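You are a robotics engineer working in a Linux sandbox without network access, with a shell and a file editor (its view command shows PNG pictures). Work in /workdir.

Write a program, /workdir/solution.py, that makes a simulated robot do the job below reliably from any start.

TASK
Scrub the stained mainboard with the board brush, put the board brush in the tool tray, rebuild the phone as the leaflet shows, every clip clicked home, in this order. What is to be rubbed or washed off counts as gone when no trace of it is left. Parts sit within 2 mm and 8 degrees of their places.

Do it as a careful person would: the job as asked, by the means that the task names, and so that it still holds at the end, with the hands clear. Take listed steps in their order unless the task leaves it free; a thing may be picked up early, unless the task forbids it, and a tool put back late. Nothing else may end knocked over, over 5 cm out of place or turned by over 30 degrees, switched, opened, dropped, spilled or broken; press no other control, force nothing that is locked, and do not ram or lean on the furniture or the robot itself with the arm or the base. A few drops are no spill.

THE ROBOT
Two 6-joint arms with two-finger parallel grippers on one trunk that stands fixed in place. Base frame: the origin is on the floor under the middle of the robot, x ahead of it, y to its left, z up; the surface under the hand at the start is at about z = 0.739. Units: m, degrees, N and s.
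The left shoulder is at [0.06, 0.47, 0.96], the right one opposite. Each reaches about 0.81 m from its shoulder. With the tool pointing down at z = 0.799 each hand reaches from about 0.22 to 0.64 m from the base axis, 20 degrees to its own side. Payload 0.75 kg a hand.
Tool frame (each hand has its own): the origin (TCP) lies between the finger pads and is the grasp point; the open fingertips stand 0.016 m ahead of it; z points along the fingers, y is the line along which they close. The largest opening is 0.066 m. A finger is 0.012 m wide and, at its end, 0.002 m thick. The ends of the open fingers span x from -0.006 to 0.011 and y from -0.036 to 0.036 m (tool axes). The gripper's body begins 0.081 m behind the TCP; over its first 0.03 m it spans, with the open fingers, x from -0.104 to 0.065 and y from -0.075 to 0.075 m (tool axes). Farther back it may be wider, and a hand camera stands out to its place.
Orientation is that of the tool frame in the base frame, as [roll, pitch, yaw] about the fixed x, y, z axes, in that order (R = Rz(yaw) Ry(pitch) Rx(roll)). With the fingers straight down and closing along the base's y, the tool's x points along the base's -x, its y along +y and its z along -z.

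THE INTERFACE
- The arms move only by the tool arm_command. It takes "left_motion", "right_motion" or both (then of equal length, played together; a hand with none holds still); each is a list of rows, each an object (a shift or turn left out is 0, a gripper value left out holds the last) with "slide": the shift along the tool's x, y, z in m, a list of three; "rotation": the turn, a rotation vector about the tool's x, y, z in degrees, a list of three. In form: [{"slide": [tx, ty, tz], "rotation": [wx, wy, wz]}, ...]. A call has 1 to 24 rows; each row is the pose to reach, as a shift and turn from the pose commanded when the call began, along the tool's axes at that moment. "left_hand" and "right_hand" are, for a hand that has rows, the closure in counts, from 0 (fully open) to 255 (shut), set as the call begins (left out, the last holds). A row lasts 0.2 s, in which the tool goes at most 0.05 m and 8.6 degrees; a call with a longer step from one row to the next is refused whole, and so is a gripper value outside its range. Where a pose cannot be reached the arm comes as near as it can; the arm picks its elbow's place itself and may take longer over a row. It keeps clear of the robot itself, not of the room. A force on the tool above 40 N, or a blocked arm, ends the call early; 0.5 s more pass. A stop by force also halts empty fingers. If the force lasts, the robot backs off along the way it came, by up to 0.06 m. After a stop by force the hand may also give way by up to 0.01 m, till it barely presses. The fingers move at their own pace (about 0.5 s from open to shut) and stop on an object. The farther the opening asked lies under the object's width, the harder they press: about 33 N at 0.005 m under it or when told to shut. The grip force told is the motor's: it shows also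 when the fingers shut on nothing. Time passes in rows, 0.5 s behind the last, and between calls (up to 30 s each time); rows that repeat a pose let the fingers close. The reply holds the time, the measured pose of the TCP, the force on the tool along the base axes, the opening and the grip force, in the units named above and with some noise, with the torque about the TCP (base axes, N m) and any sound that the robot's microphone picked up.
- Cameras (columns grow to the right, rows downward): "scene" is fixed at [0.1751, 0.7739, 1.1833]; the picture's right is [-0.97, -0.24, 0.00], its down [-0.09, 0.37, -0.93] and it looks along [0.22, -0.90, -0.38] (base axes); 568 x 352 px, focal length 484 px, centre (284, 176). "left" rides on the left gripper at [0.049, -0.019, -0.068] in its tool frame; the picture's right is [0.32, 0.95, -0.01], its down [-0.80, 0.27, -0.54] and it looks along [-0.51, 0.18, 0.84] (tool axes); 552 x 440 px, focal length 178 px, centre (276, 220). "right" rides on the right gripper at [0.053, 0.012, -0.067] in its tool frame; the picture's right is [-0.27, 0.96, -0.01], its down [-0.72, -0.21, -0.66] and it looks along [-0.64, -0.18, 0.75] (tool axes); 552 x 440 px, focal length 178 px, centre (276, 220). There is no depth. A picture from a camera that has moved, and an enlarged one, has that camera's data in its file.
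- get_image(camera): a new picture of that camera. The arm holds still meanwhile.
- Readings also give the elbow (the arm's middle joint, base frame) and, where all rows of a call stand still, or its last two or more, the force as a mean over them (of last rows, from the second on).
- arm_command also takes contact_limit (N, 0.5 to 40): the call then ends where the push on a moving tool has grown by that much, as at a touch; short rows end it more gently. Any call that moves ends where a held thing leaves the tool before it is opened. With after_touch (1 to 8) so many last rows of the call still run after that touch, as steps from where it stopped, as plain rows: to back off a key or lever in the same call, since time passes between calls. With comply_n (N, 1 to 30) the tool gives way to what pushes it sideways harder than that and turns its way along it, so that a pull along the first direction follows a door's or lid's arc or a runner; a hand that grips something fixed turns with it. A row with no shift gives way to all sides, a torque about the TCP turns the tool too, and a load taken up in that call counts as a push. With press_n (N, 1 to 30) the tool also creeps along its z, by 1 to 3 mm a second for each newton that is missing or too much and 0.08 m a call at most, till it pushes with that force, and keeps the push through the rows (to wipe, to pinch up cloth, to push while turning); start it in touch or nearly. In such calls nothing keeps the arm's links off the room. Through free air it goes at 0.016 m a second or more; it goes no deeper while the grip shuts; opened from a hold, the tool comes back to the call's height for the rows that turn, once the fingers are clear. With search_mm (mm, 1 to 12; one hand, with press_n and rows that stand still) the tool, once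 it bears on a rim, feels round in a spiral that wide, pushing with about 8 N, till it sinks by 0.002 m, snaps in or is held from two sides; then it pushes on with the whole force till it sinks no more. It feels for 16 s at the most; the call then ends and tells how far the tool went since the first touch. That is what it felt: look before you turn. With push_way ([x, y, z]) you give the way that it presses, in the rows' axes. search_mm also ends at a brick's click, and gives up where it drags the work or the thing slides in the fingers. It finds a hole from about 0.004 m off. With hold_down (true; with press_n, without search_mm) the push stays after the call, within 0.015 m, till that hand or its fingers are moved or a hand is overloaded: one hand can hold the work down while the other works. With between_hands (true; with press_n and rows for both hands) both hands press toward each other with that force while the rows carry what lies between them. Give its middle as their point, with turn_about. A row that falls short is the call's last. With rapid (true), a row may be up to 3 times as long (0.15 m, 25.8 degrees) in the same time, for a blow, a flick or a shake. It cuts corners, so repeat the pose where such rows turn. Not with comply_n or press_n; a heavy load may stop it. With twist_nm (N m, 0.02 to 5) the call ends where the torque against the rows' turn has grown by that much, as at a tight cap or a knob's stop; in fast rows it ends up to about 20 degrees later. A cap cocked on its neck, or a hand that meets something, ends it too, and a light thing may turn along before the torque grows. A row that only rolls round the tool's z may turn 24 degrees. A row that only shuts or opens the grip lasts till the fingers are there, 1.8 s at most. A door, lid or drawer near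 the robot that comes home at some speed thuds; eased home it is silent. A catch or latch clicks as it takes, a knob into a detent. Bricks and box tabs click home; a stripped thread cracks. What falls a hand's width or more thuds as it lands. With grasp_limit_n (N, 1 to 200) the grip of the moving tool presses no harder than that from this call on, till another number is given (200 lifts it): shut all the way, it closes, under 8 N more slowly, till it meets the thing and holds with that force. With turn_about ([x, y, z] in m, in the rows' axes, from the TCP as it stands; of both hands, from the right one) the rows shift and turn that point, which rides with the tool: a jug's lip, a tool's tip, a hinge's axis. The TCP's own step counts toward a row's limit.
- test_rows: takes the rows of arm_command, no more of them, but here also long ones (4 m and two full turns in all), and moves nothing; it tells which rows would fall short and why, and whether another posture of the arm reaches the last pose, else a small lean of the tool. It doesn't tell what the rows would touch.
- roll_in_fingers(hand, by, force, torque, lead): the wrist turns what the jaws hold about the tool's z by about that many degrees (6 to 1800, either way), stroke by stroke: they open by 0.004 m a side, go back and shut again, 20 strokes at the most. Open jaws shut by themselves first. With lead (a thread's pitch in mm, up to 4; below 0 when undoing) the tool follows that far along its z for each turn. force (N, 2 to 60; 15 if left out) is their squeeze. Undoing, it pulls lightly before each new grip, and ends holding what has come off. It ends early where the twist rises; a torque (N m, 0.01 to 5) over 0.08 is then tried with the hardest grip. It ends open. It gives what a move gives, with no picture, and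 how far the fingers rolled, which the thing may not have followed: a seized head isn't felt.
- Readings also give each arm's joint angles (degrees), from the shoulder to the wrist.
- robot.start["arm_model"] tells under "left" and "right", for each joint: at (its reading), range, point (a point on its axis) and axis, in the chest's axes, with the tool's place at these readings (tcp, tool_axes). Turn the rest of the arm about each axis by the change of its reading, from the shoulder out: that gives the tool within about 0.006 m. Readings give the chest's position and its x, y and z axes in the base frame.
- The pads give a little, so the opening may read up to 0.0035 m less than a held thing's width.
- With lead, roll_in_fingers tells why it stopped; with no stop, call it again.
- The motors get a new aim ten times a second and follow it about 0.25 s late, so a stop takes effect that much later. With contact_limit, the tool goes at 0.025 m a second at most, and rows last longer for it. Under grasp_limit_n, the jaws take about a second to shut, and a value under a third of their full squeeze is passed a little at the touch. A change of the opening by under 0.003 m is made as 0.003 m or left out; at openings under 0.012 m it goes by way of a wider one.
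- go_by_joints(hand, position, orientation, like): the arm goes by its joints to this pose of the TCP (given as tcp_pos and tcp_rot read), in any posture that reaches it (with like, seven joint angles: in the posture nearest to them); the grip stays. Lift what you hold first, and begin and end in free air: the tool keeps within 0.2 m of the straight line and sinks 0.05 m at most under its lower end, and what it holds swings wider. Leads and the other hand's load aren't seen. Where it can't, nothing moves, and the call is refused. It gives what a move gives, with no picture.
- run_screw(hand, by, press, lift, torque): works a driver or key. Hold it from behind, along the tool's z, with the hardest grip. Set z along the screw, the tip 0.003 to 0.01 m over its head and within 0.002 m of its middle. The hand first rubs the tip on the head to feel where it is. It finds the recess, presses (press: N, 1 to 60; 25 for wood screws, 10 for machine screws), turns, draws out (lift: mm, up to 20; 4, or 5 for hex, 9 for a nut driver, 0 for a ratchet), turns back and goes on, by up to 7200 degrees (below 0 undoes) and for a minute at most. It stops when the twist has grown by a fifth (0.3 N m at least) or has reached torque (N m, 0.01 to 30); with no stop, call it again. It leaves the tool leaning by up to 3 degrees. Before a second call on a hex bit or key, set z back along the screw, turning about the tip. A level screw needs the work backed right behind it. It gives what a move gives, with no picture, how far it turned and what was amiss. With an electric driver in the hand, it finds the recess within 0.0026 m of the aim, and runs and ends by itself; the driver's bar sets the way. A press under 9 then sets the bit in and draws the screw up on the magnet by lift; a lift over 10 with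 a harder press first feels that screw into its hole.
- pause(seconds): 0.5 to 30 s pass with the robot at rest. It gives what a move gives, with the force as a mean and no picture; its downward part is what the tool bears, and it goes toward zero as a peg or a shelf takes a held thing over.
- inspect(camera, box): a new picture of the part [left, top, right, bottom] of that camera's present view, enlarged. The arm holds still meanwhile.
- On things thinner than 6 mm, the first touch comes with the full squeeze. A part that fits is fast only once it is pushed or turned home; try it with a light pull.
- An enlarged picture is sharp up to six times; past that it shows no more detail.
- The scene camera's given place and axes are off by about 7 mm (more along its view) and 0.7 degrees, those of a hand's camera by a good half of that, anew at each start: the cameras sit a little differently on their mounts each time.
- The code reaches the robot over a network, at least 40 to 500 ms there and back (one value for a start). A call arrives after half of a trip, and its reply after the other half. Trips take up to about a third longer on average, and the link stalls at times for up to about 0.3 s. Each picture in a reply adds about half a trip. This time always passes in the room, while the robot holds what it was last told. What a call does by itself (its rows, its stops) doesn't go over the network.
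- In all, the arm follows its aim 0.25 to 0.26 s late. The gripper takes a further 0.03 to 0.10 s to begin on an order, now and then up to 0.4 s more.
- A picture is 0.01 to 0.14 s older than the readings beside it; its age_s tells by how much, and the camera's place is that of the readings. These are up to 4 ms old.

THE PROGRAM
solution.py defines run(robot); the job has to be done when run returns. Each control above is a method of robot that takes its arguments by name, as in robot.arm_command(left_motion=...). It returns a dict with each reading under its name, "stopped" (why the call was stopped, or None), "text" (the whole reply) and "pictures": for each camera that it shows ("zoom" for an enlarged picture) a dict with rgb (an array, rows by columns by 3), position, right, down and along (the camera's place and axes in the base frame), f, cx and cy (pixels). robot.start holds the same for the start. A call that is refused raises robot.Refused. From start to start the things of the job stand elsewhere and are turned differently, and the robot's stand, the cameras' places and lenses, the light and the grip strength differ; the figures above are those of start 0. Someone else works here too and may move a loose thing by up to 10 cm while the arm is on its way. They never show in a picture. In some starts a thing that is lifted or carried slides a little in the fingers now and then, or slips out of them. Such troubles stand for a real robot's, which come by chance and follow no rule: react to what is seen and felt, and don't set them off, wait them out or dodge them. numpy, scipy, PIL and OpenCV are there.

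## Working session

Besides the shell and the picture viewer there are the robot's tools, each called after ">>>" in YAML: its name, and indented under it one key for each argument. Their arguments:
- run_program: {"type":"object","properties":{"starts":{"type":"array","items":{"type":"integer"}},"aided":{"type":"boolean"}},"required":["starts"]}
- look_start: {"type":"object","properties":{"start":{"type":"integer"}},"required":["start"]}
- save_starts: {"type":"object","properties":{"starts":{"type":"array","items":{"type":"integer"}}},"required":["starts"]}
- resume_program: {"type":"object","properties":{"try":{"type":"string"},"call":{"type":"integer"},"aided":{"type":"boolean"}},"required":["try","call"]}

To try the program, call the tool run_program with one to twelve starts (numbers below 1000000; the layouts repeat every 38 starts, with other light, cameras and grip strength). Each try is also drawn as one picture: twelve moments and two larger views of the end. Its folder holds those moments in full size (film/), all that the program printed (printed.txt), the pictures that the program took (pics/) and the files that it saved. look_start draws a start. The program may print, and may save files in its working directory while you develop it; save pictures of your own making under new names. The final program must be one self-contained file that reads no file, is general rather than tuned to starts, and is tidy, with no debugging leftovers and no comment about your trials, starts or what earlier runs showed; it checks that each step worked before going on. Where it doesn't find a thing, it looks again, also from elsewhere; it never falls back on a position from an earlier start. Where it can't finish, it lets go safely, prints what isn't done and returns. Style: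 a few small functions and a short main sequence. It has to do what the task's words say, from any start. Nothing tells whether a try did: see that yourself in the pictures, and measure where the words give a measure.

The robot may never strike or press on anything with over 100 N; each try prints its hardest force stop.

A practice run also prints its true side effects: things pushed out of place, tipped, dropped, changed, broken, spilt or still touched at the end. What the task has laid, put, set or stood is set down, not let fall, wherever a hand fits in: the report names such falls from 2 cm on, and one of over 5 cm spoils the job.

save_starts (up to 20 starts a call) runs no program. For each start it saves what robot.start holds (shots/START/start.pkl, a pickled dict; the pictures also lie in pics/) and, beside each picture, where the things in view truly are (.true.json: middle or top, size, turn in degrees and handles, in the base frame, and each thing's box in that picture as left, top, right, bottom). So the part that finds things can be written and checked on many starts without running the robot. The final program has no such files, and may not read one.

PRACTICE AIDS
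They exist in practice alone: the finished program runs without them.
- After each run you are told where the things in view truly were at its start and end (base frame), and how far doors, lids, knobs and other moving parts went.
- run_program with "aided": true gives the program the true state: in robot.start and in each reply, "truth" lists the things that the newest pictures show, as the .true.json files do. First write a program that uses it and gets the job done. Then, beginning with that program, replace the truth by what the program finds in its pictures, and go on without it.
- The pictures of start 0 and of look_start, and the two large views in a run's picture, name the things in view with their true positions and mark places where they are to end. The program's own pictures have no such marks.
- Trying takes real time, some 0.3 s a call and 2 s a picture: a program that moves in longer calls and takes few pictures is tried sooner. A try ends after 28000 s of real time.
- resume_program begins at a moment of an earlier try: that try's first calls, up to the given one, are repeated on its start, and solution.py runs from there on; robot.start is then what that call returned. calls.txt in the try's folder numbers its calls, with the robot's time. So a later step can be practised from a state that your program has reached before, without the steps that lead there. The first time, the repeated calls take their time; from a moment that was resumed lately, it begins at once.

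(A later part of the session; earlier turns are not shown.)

```bash
cd /workdir; sed -n '/^def travel/,/^def overlook/p' src/g_hand.py; python3 t30.py 043 finger; W=170 ./sh.sh 043 159 2355 2405 xxx; python3 t20.py 043_start159 2374-2404; sed -n '/"fingerprint sensor"/,+1p;/"board shield"/,+3p' src/b_shapes.py; head -20 src/b_shapes.py
```

```text
def travel(arm, T, **options):
    """Bring the tool to a pose over the things on the table."""
    start, end = aloft(arm, arm.tool), aloft(arm, T)
    path = route(arm, start, end)
    if path:
        arm.go(start, *path, pace=16 if arm.load else 30, **options)
    elif arm.load:
        raise Trouble(f"the wrist cannot turn the {arm.load.name} that far")
    else:
        arm.go(in_reach(arm, aloft(arm, start, 130)))
        arm.swing(in_reach(arm, aloft(arm, end, 130)))
        arm.go(end, **options)
    if T[2, 3] < end[2, 3] - 1:
        arm.go(T, pace=10)


def overlook(arm, point, distance, turn=0, least_lean=0):
154 2140 fingerprint sensor 0.0 of 11.6 lean3 D feel -0.33 low 0.10 x-0.2 y0.2 mv 2.3 0.6 2.1 L -1.5 -0.7 +0 the fingers missed the fingerp
154 2191 fingerprint sensor 11.0 of 11. lean5 D feel -0.16 low -0.04 x0.2 y0.4 mv -0.1 0.3 0.0 L -1.4 -0.7 ok
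158 2130 fingerprint sensor 11.2 of 11. lean5 D feel 0.22 low 0.31 x-0.0 y0.3 mv 0.9 0.1 -0.1 L -1.1 -0.4 +2 left the tool; the commanded p
158 2179 fingerprint sensor 10.8 of 11. lean5 D feel 0.03 low -0.13 x-0.2 y-0.6 mv -0.4 -0.2 -0.0 L -0.9 -0.3 ok
159 2404 fingerprint sensor 0.0 of 11.6 lean28 D feel -0.27 low 0.44 x3.0 y0.2 mv -0.4 -0.1 -0.8 L -1.5 -0.7 +0 the fingers missed the fingerp
159 2483 fingerprint sensor 10.9 of 11. lean-34 S feel 1.30 low -0.09 x0.7 y-1.4 mv -0.7 0.4 -0.1 L -0.6 -0.1 ok
159 2620 fingerprint sensor 0.0 of 11.6 lean-39 S feel -2.08 low -0.20 x0.2 y-0.5 mv 0.8 0.5 -2.0 L -1.0 -0.5 +0 the fingers missed the fingerp
159 2675 fingerprint sensor 0.0 of 11.6 lean-40 S feel -3.47 low -0.24 x-0.0 y-0.2 mv 1.0 -0.3 -3.4 L -1.3 -0.5 +0 the fingers missed the fingerp
159 2727 fingerprint sensor 0.0 of 11.6 lean-40 S feel -3.43 low -0.13 x0.4 y0.6 mv 1.6 0.8 -3.2 L -1.0 -0.5 +0 the fingers missed the fingerp
159 2886 fingerprint sensor 0.0 of 11.6 lean-35 S feel -2.66 low -0.04 x0.2 y0.3 mv 0.5 -0.8 -2.7 L -1.1 -0.5 +0 the fingers missed the fingerp
159 2935 fingerprint sensor 0.0 of 11.6 lean-40 S feel -3.58 low -0.19 x0.1 y0.6 mv 1.5 0.1 -3.9 L -1.3 -0.5 +0 the fingers missed the fingerp
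160 2456 fingerprint sensor 11.0 of 11. lean16 D feel -0.15 low -0.15 x0.8 y0.1 mv 1.9 -0.3 0.5 L -1.3 -0.4 ok
161 2331 fingerprint sensor 10.9 of 11. lean20 D feel -1.48 low 0.08 x0.8 y0.1 mv -0.7 0.7 -0.2 L -1.2 -0.3 ok
164 2887 fingerprint sensor 0.0 of 11.6 lean40 D feel 0.87 low 0.14 x0.6 y0.0 mv 0.4 0.4 0.8 L -1.7 -0.5 +0 the fingers missed the fingerp
164 2977 fingerprint sensor 0.0 of 11.6 lean33 D feel 3.81 low 1.49 x-2.1 y1.5 mv -0.9 0.6 0.4 L -1.1 -0.0 +0 the fingers missed the fingerp
164 3016 fingerprint sensor 10.8 of 11. lean-35 D feel 0.11 low 0.09 x-0.6 y-0.1 mv 0.0 0.1 -0.0 L -0.0 0.2 +2 left the tool; the commanded p
164 3056 fingerprint sensor 10.9 of 11. lean40 D feel -0.10 low 0.14 x0.2 y-3.0 mv 0.1 -0.2 -0.0 L -0.1 0.3 +2 left the tool; the commanded p
164 3098 fingerprint sensor 10.8 of 11. lean-36 D feel 0.22 low -0.06 x-1.0 y1.7 mv 0.2 -0.3 -0.1 L -0.1 0.0 +2 left the tool; the commanded p
164 3141 fingerprint sensor 11.0 of 11. lean-36 D feel 0.08 low 0.16 x0.0 y0.7 mv -0.1 0.5 0.0 L -0.0 -0.0 ok
167 2307 fingerprint sensor 10.9 of 11. lean20 D feel 0.57 low 0.23 x-0.4 y-0.1 mv -0.9 -0.7 0.0 L -1.1 -0.6 ok
168 2560 fingerprint sensor 11.1 of 11. lean26 D feel 0.85 low -0.04 x0.3 y0.3 mv 0.3 -2.1 0.4 L -1.4 -0.3 +2 left the tool; the commanded p
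168 2604 fingerprint sensor 11.1 of 11. lean25 D feel 0.28 low 0.06 x-0.9 y3.1 mv 0.8 -0.9 -0.0 L -0.5 -0.3 +6 left the tool; the commanded p
168 2652 fingerprint sensor 11.1 of 11. lean24 D feel 0.64 low 0.27 x-0.1 y1.9 mv 0.8 -1.3 -0.0 L -0.4 -0.2 ok
168 2840 fingerprint sensor 10.9 of 11. lean39 D feel -0.51 low 0.04 x-0.8 y-0.1 mv 0.4 -0.4 0.0 L -0.6 -0.2 ok
168 3034 fingerprint sensor 0.0 of 11.6 lean40 D feel 0.79 low 0.64 x0.8 y0.1 mv -0.3 -1.2 0.1 L -1.3 -1.1 +0 the fingers missed the fingerp
168 3086 fingerprint sensor 10.9 of 11. lean-40 D feel -1.12 low 0.30 x0.9 y1.2 mv -0.4 0.7 -0.1 L -0.3 -0.3 ok
168 3220 fingerprint sensor 10.9 of 11. lean25 D feel -0.65 low 0.04 x1.9 y-1.0 mv 0.2 0.8 -0.0 L -0.4 -0.1 +2 left the tool; the commanded p
178 2008 fingerprint sensor 11.0 of 11. lean15 D feel -0.16 low 0.42 x0.1 y-0.2 mv -0.3 0.3 -0.1 L -1.5 -0.4 +2 left the tool; the commanded p
178 2050 fingerprint sensor 11.0 of 11. lean15 D feel -0.24 low -0.16 x0.7 y1.1 mv -0.9 0.3 0.2 L -1.4 -0.7 +2 left the tool; the commanded p
178 2199 fingerprint sensor 11.0 of 11. lean-25 S feel  low 2.66 x-0.0 y-1.8 mv -0.4 1.8 -0.2 L -0.5 -0.7 ok
178 2238 fingerprint sensor 11.0 of 11. lean0 D feel 0.10 low 0.02 x-0.8 y0.2 mv -0.2 0.1 -0.2 L -0.3 -0.3 ok
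180 2232 fingerprint sensor 10.9 of 11. lean25 D feel 0.30 low 0.30 x-0.5 y-0.1 mv -0.4 0.1 -0.2 L -1.2 -0.4 ok
181 2730 fingerprint sensor 10.9 of 11. lean46 D feel -0.87 low 0.20 x0.1 y-0.2 mv -1.1 1.1 -1.1 L -1.3 -0.5 +2 left the tool; the commanded p
181 2861 fingerprint sensor 10.9 of 11. lean-5 S feel  low 3.87 x0.5 y1.7 mv -0.0 0.3 -0.1 L -0.5 -0.6 ok
181 2910 fingerprint sensor 0.2 of 11.6 lean46 D feel -1.22 low -0.19 x1.3 y-0.9 mv 0.2 -2.1 0.0 L -0.5 -0.4 +0 the fingers missed the fingerp
181 2949 fingerprint sensor 10.9 of 11. lean0 S feel -0.47 low 0.17 x-0.2 y-0.4 mv 0.5 0.5 -0.1 L -0.4 -0.5 ok
181 2988 fingerprint sensor 10.9 of 11. lean30 D feel -0.70 low 0.00 x0.0 y-0.4 mv -0.2 -2.3 -0.0 L -0.5 -0.3 ok
[2357] INSPECT 338 fingerprint sensor h50 score 1.45 like 2 [449.4 80.4 13.6] off 0 tilt 0 yaw -1 true [450 82.] 0 -96.0
[2357] plan fingerprint sensor right direct [59 30 0.] [32 30 -0.] 11.6 cost 1.4
[2368] fit 339 r fingerprint sensor q 0.76 s 0.6 [0.23 0.85 -1.81 0.01 0.01 0.08]
[2371] fit 340 r fingerprint sensor q 0.67 s 0.4 [-0.46 0.62 -0.68 -0.02 -0 -0.12]
[2375] fit 341 r fingerprint sensor q 0.66 s 0.5 [0.37 0.52 -0.78 0.02 -0.02 -0.]
[2377] steer 2 from [4.07 -3.24 1.18 -0.04 -0.42 0.05] to [-0.53 -0.18 -1.7 0.23 0.31 0.57] q [54 60 49 4 40 -4.]
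[2379] FEEL fingerprint sensor -0.27 lean 31 right [4.4 6.3 8.6]
[2383] fit 342 r fingerprint sensor q 0.65 s 0.4 [-0.1 0.41 -0.28 0.01 -0.02 -0.09]
[2403] steer 20 from [-3.12 0.16 -3.14 0.11 0.5 0.5] to [4.06 0.13 -0.07 0.27 -1.59 0.23] q [54 61 48 4 42 -4.]
[2403] before [3 0.23 -2.06 0.25 1.6 0.12] low 0.44 [5.9 9.9 -2.9]
[2404] SHUT fingerprint sensor 0.0 of 11.6
[2404] TROUBLE the fingers missed the fingerprint sensor
-- right [451.   86.  768.8] [59. 31. -0.] [54. 60. 49.  5. 39. -5.]
2376 0.0 0.0 0.0 | lead -0.6 -0.6 -1.1 0.1 -0.1 -0.0 | F -7 1 2 | 25.8
2377 -1.1 -1.0 -0.6 | lead -0.1 -1.7 -0.6 -0.4 0.2 0.6 | F 5 1 -2 | 25.8
2378 1.9 -1.3 -11.8 | lead -0.0 -0.7 -0.6 -0.1 -0.2 -0.1 | F -9 1 4 | 25.8
2379 0.9 -1.3 -16.2 | lead -0.0 -0.1 -0.1 -0.4 0.3 0.4 | F 8 0 9 | 25.8
2380 0.8 -1.1 -16.1 | lead -0.1 -0.7 -0.1 -0.1 -0.7 0.2 | F -19 1 7 | 26.0
2381 1.7 -1.3 -3.8 | lead -0.1 -2.6 0.1 -0.0 -0.4 0.2 | F 21 -1 -6 | 25.8
2384 -2.0 -1.5 -7.5 | lead -0.1 -0.5 -0.9 -0.0 0.2 -0.2 | F 6 -0 2 | 25.8
2385 -1.9 -0.8 -7.8 | lead -0.1 -1.7 -0.7 -0.1 -0.3 -0.2 | F 2 1 -2 | 25.8
2386 0.6 -2.1 -1.2 | lead -0.1 -2.3 -0.6 0.3 -0.1 -0.2 | F 18 -1 -5 | 25.8
2387 -1.5 -1.3 -5.7 | lead -0.0 -0.4 -0.8 0.1 0.1 0.0 | F -3 0 4 | 25.8
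2388 -1.5 -1.1 -5.7 | lead -0.1 -0.4 -0.6 -0.0 -0.3 -0.1 | F -3 -0 3 | 25.8
2389 -3.1 -1.1 -10.5 | lead -0.1 -0.7 -0.7 -0.1 -0.3 -0.1 | F -16 1 3 | 25.8
2390 -0.5 -1.0 -3.3 | lead -0.1 -2.2 -0.8 -0.0 0.0 -0.2 | F 21 -1 -5 | 25.8
2391 -0.8 -2.0 -4.4 | lead -0.1 -0.3 -0.8 0.1 0.1 -0.0 | F 1 -1 4 | 25.8
2392 -1.5 -1.6 -7.4 | lead -0.1 -0.5 -0.6 0.2 -0.0 -0.2 | F -0 -0 3 | 25.8
2393 -2.0 -0.9 -8.2 | lead -0.1 -1.5 -0.6 0.2 -0.4 -0.2 | F 4 1 -2 | 25.8
2394 -0.7 -1.5 -6.0 | lead -0.1 -2.5 -0.6 -0.0 0.0 0.2 | F 14 -0 -6 | 25.8
2395 -2.1 -1.5 -8.8 | lead -0.1 -0.6 -0.6 0.2 -0.0 -0.2 | F -9 0 3 | 25.8
2396 -2.7 -1.3 -9.3 | lead -0.0 -2.8 -0.3 0.0 -0.6 -0.3 | F 0 -0 -5 | 25.8
2397 -1.5 -1.1 -7.4 | lead -0.1 -2.7 -0.4 0.2 -0.4 -0.4 | F -1 -1 -6 | 25.8
2398 0.3 -2.0 -4.9 | lead -0.1 -1.5 -0.2 0.3 -0.4 -0.3 | F -13 -1 1 | 25.8
2399 -0.6 -1.7 -8.1 | lead -0.0 -0.8 -0.1 0.3 -0.1 -0.3 | F 2 -0 3 | 25.8
2400 -2.9 -1.3 -8.0 | lead -0.1 -2.6 -0.7 0.3 -0.2 -0.4 | F 6 -0 -6 | 25.8
2401 -0.7 -1.0 -7.6 | lead -0.1 -1.6 -0.6 0.0 -0.1 -0.3 | F 17 1 -3 | 25.8
2402 -1.6 -1.9 -4.7 | lead -0.1 -2.3 -0.6 0.3 -0.3 -0.3 | F 13 -0 -6 | 25.8
2403 -5.7 -1.3 -7.0 | lead -0.1 -1.5 -0.7 0.1 -0.1 0.1 | F 11 1 -3 | 25.8
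2404 -6.1 -1.4 -7.8 | lead -0.1 -1.5 -0.9 0.1 0.1 0.2 | F 19 -0 -4 | 0.0
    "board shield": [
        (polygon(16.2, 29.85, 2.6, 29.85, 2.6, 12.95, -16.2, 12.95, -16.2, -29.85, 16.2, -29.85), 0, 1, WHITE),
        ([disc(13.95, 6.3), disc(12.55, 6.3)], None, 1.3, DARK)]
    + [(box(2, .55, x, y), None, 1.3, DARK) for x, y in ((12.9, 26.9), (12.9, -26.9), (-12.7, -26.9), (-12.7, 10))],
    "fingerprint sensor": capped(disc(11.4), 1.7, None, disc(10.05), BLUE),
    "back cover": [([box(150.6, 69.6, radius=6), rect(-69.95, -41.1, 14.8, 28.9, 1), disc(13, -35.4)],


# ------------------------------------------------------------------ shapes
# A thing is a list of prisms: (outline, or outline and holes; foot; top; colour).
# A foot of None is a flat face, a colour of None is shiny metal.

def rect(x0, x1, y0, y1, radius=0):
    if not radius:
        return np.array([[x1, y1], [x0, y1], [x0, y0], [x1, y0]], float)
    a = np.radians(np.arange(4)[:, None] * 90 + np.linspace(0, 90, 5))
    centres = rect(x0 + radius, x1 - radius, y0 + radius, y1 - radius)
    return (centres[:, None] + radius * np.stack([np.cos(a), np.sin(a)], -1)).reshape(-1, 2)


def box(length, width, x=0, y=0, radius=0):
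    return rect(x - length / 2, x + length / 2, y - width / 2, y + width / 2, radius)


def disc(diameter, x=0, y=0):
    a = np.arange(32) * np.pi / 16
```

```bash
cd /workdir; python3 t30.py 043 "" bad | grep -v finger | cut -c1-150
```

```text
154 1634 link ribbon 5.0 of 6.0 lean-6 D feel 0.57 low -0.13 x-1.2 y-0.6 mv 0.5 -0.4 0.1 L -0.8 -0.4 +2 left the tool; the commanded p
154 1918 shield 31.7 of 32.4 lean-14 D feel -0.14 low 0.13 x0.6 y-2.6 mv 0.3 -0.7 -0.0 L -0.6 -0.6 +2 left the tool; the commanded p
154 1960 shield 31.7 of 32.4 lean0 S feel 0.02 low -0.06 x0.6 y0.5 mv -0.3 -0.4 -0.4 L -0.4 -0.3 +3 left the tool; the commanded p
154 2459 camera bezel 33.1 of 33.9 lean-1 D feel 0.11 low 0.32 x-1.1 y-0.3 mv 0.1 0.3 0.5 L -0.9 -0.5 +2 left the tool; the commanded p
158 723 earpiece 13.2 of 13.8 lean11 D feel -0.32 low 0.45 x0.6 y0.2 mv -0.0 -1.1 -0.5 L -1.5 -0.4 +5 left the tool; the commanded p
159 599 coin motor 8.8 of 9.8 lean19 D feel 0.27 low 1.03 x-0.3 y0.1 mv 0.5 0.4 1.4 L -1.4 -0.4 +47 the coin motor has swung round
159 1203 main 9.2 of 12.7 lean38 D feel -0.24 low 4.31 x-2.5 y1.6 mv 0.5 -0.6 0.5 L -1.7 0.0 +3 left the tool; the commanded p
160 2274 shield 31.5 of 32.4 lean14 D feel -0.14 low 0.31 x1.0 y0.3 mv 0.1 0.6 0.0 L -0.5 -0.3 +2 left the tool; the commanded p
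161 396 selfie 7.0 of 7.8 lean16 D feel -0.41 low 0.15 x0.6 y0.3 mv 0.2 -0.5 0.1 L -1.4 -0.4 +4 the selfie camera has swung ro
164 1188 coin motor 8.6 of 9.8 lean30 D feel -0.23 low 0.85 x-0.3 y-0.4 mv 1.3 -0.5 0.5 L -1.2 -0.5 +22 the coin motor has swung round
167 1460 loudspeaker 25.8 of 26.6 lean5 D feel 0.13 low 0.89 x0.5 y0.3 mv 0.4 0.2 0.0 L -1.5 -0.4 +5 left the tool; the commanded p
167 1607 charging 18.9 of 19.9 lean-29 D feel -0.02 low 0.33 x-0.9 y-0.8 mv -0.5 0.9 0.5 L -1.2 -0.4 +10 left the tool; the commanded p
167 2070 shield 31.7 of 32.4 lean-20 D feel -0.67 low -0.13 x-1.4 y-1.4 mv 0.3 0.1 0.1 L -0.4 -0.3 +5 left the tool; the commanded p
167 2106 shield 31.7 of 32.4 lean19 D feel 0.32 low 0.02 x1.3 y0.7 mv -0.6 -2.1 -0.1 L -0.5 -0.3 +5 left the tool; the commanded p
168 1684 flat battery 54.1 of 55.2 lean29 D feel 0.65 low 1.68 x-0.0 y0.2 mv -0.3 0.1 -0.4 L -1.5 -0.6 +5 the flat battery does not come
168 1730 flat battery 54.2 of 55.2 lean30 D feel 0.25 low 1.86 x-1.1 y0.7 mv -1.2 0.8 -0.6 L -1.3 -0.6 +21 left the tool; the commanded p
168 1992 shield 31.6 of 32.4 lean-19 D feel -0.24 low 0.02 x-0.7 y-0.5 mv -0.0 -1.0 -0.1 L -0.2 -0.7 +6 left the tool; the commanded p
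168 2038 shield 31.8 of 32.4 lean20 S feel -0.15 low 0.02 x-0.6 y-0.0 mv -0.2 0.9 0.0 L -0.3 -0.7 +2 left the tool; the commanded p
168 2080 shield 42.2 of 42.8 lean29 D feel -0.68 low 0.07 x-0.8 y0.3 mv 0.1 -0.8 0.0 L -0.2 -0.5 +13 left the tool; the commanded p
168 2514 shield 31.8 of 32.4 lean25 D feel -0.99 low 0.59 x-0.7 y-0.2 mv -0.0 -0.9 0.6 L -0.6 -0.0 +5 left the tool; the commanded p
171 687 coin motor 9.0 of 9.8 lean50 S feel 1.61 low 0.24 x0.0 y-0.3 mv -0.5 0.2 0.0 L -0.4 -0.3 +2 left the tool; the commanded p
171 810 coin motor 8.4 of 9.8 lean-35 S feel 2.89 low 0.08 x-0.1 y-1.3 mv -0.3 -1.9 -0.1 L -0.4 -0.3 +6 the coin motor does not come a
171 2617 loudspeaker 25.7 of 26.6 lean40 D feel  low 1.38 x-0.8 y0.2 mv 1.7 -0.6 1.4 L -1.5 -0.7 +13 the phone frame is not where i
171 3069 charging 34.1 of 34.9 lean40 D feel -0.48 low 0.36 x0.5 y-0.5 mv -0.5 0.3 -0.4 L -1.5 -0.6 +13 the phone frame is not where i
171 3127 charging 18.9 of 19.9 lean24 D feel -0.55 low 0.12 x1.8 y-0.1 mv -0.0 -3.8 -0.2 L -0.3 -0.3 +13 the phone frame is not where i
171 3181 charging 18.9 of 19.9 lean25 D feel -0.12 low 0.02 x0.8 y0.9 mv 0.2 -3.9 -0.2 L -0.3 -0.3 +13 the phone frame is not where i
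171 3236 charging 18.9 of 19.9 lean25 D feel -0.31 low 0.13 x1.8 y0.3 mv 0.2 -4.1 -0.3 L -0.3 -0.3 +13 the phone frame is not where i
171 3289 charging 18.9 of 19.9 lean30 D feel -0.12 low -0.05 x0.9 y0.8 mv 0.1 -2.2 -0.1 L -0.3 -0.3 +13 the phone frame is not where i
178 2354 back cover 48.5 of 48.8 lean5 D feel -0.95 low -1.94 x0.3 y-0.1 mv 0.0 -1.4 0.1 L -1.1 -0.3 +5 left the tool; the commanded p
180 422 selfie 6.9 of 7.8 lean26 D feel 0.09 low 0.76 x-0.3 y-0.2 mv -1.4 -0.3 -0.4 L -1.5 -0.4 +44 the selfie camera has swung ro
180 1654 charging 19.1 of 19.9 lean5 D feel 0.00 low 0.22 x-0.3 y-0.3 mv 0.1 1.4 0.0 L -0.4 -0.4 +2 left the tool; the commanded p
181 2579 shield 42.0 of 42.8 lean34 D feel -0.74 low -0.06 x-0.1 y-1.0 mv -0.3 -1.8 -0.3 L -0.4 -0.3 +18 left the tool; the commanded p
```

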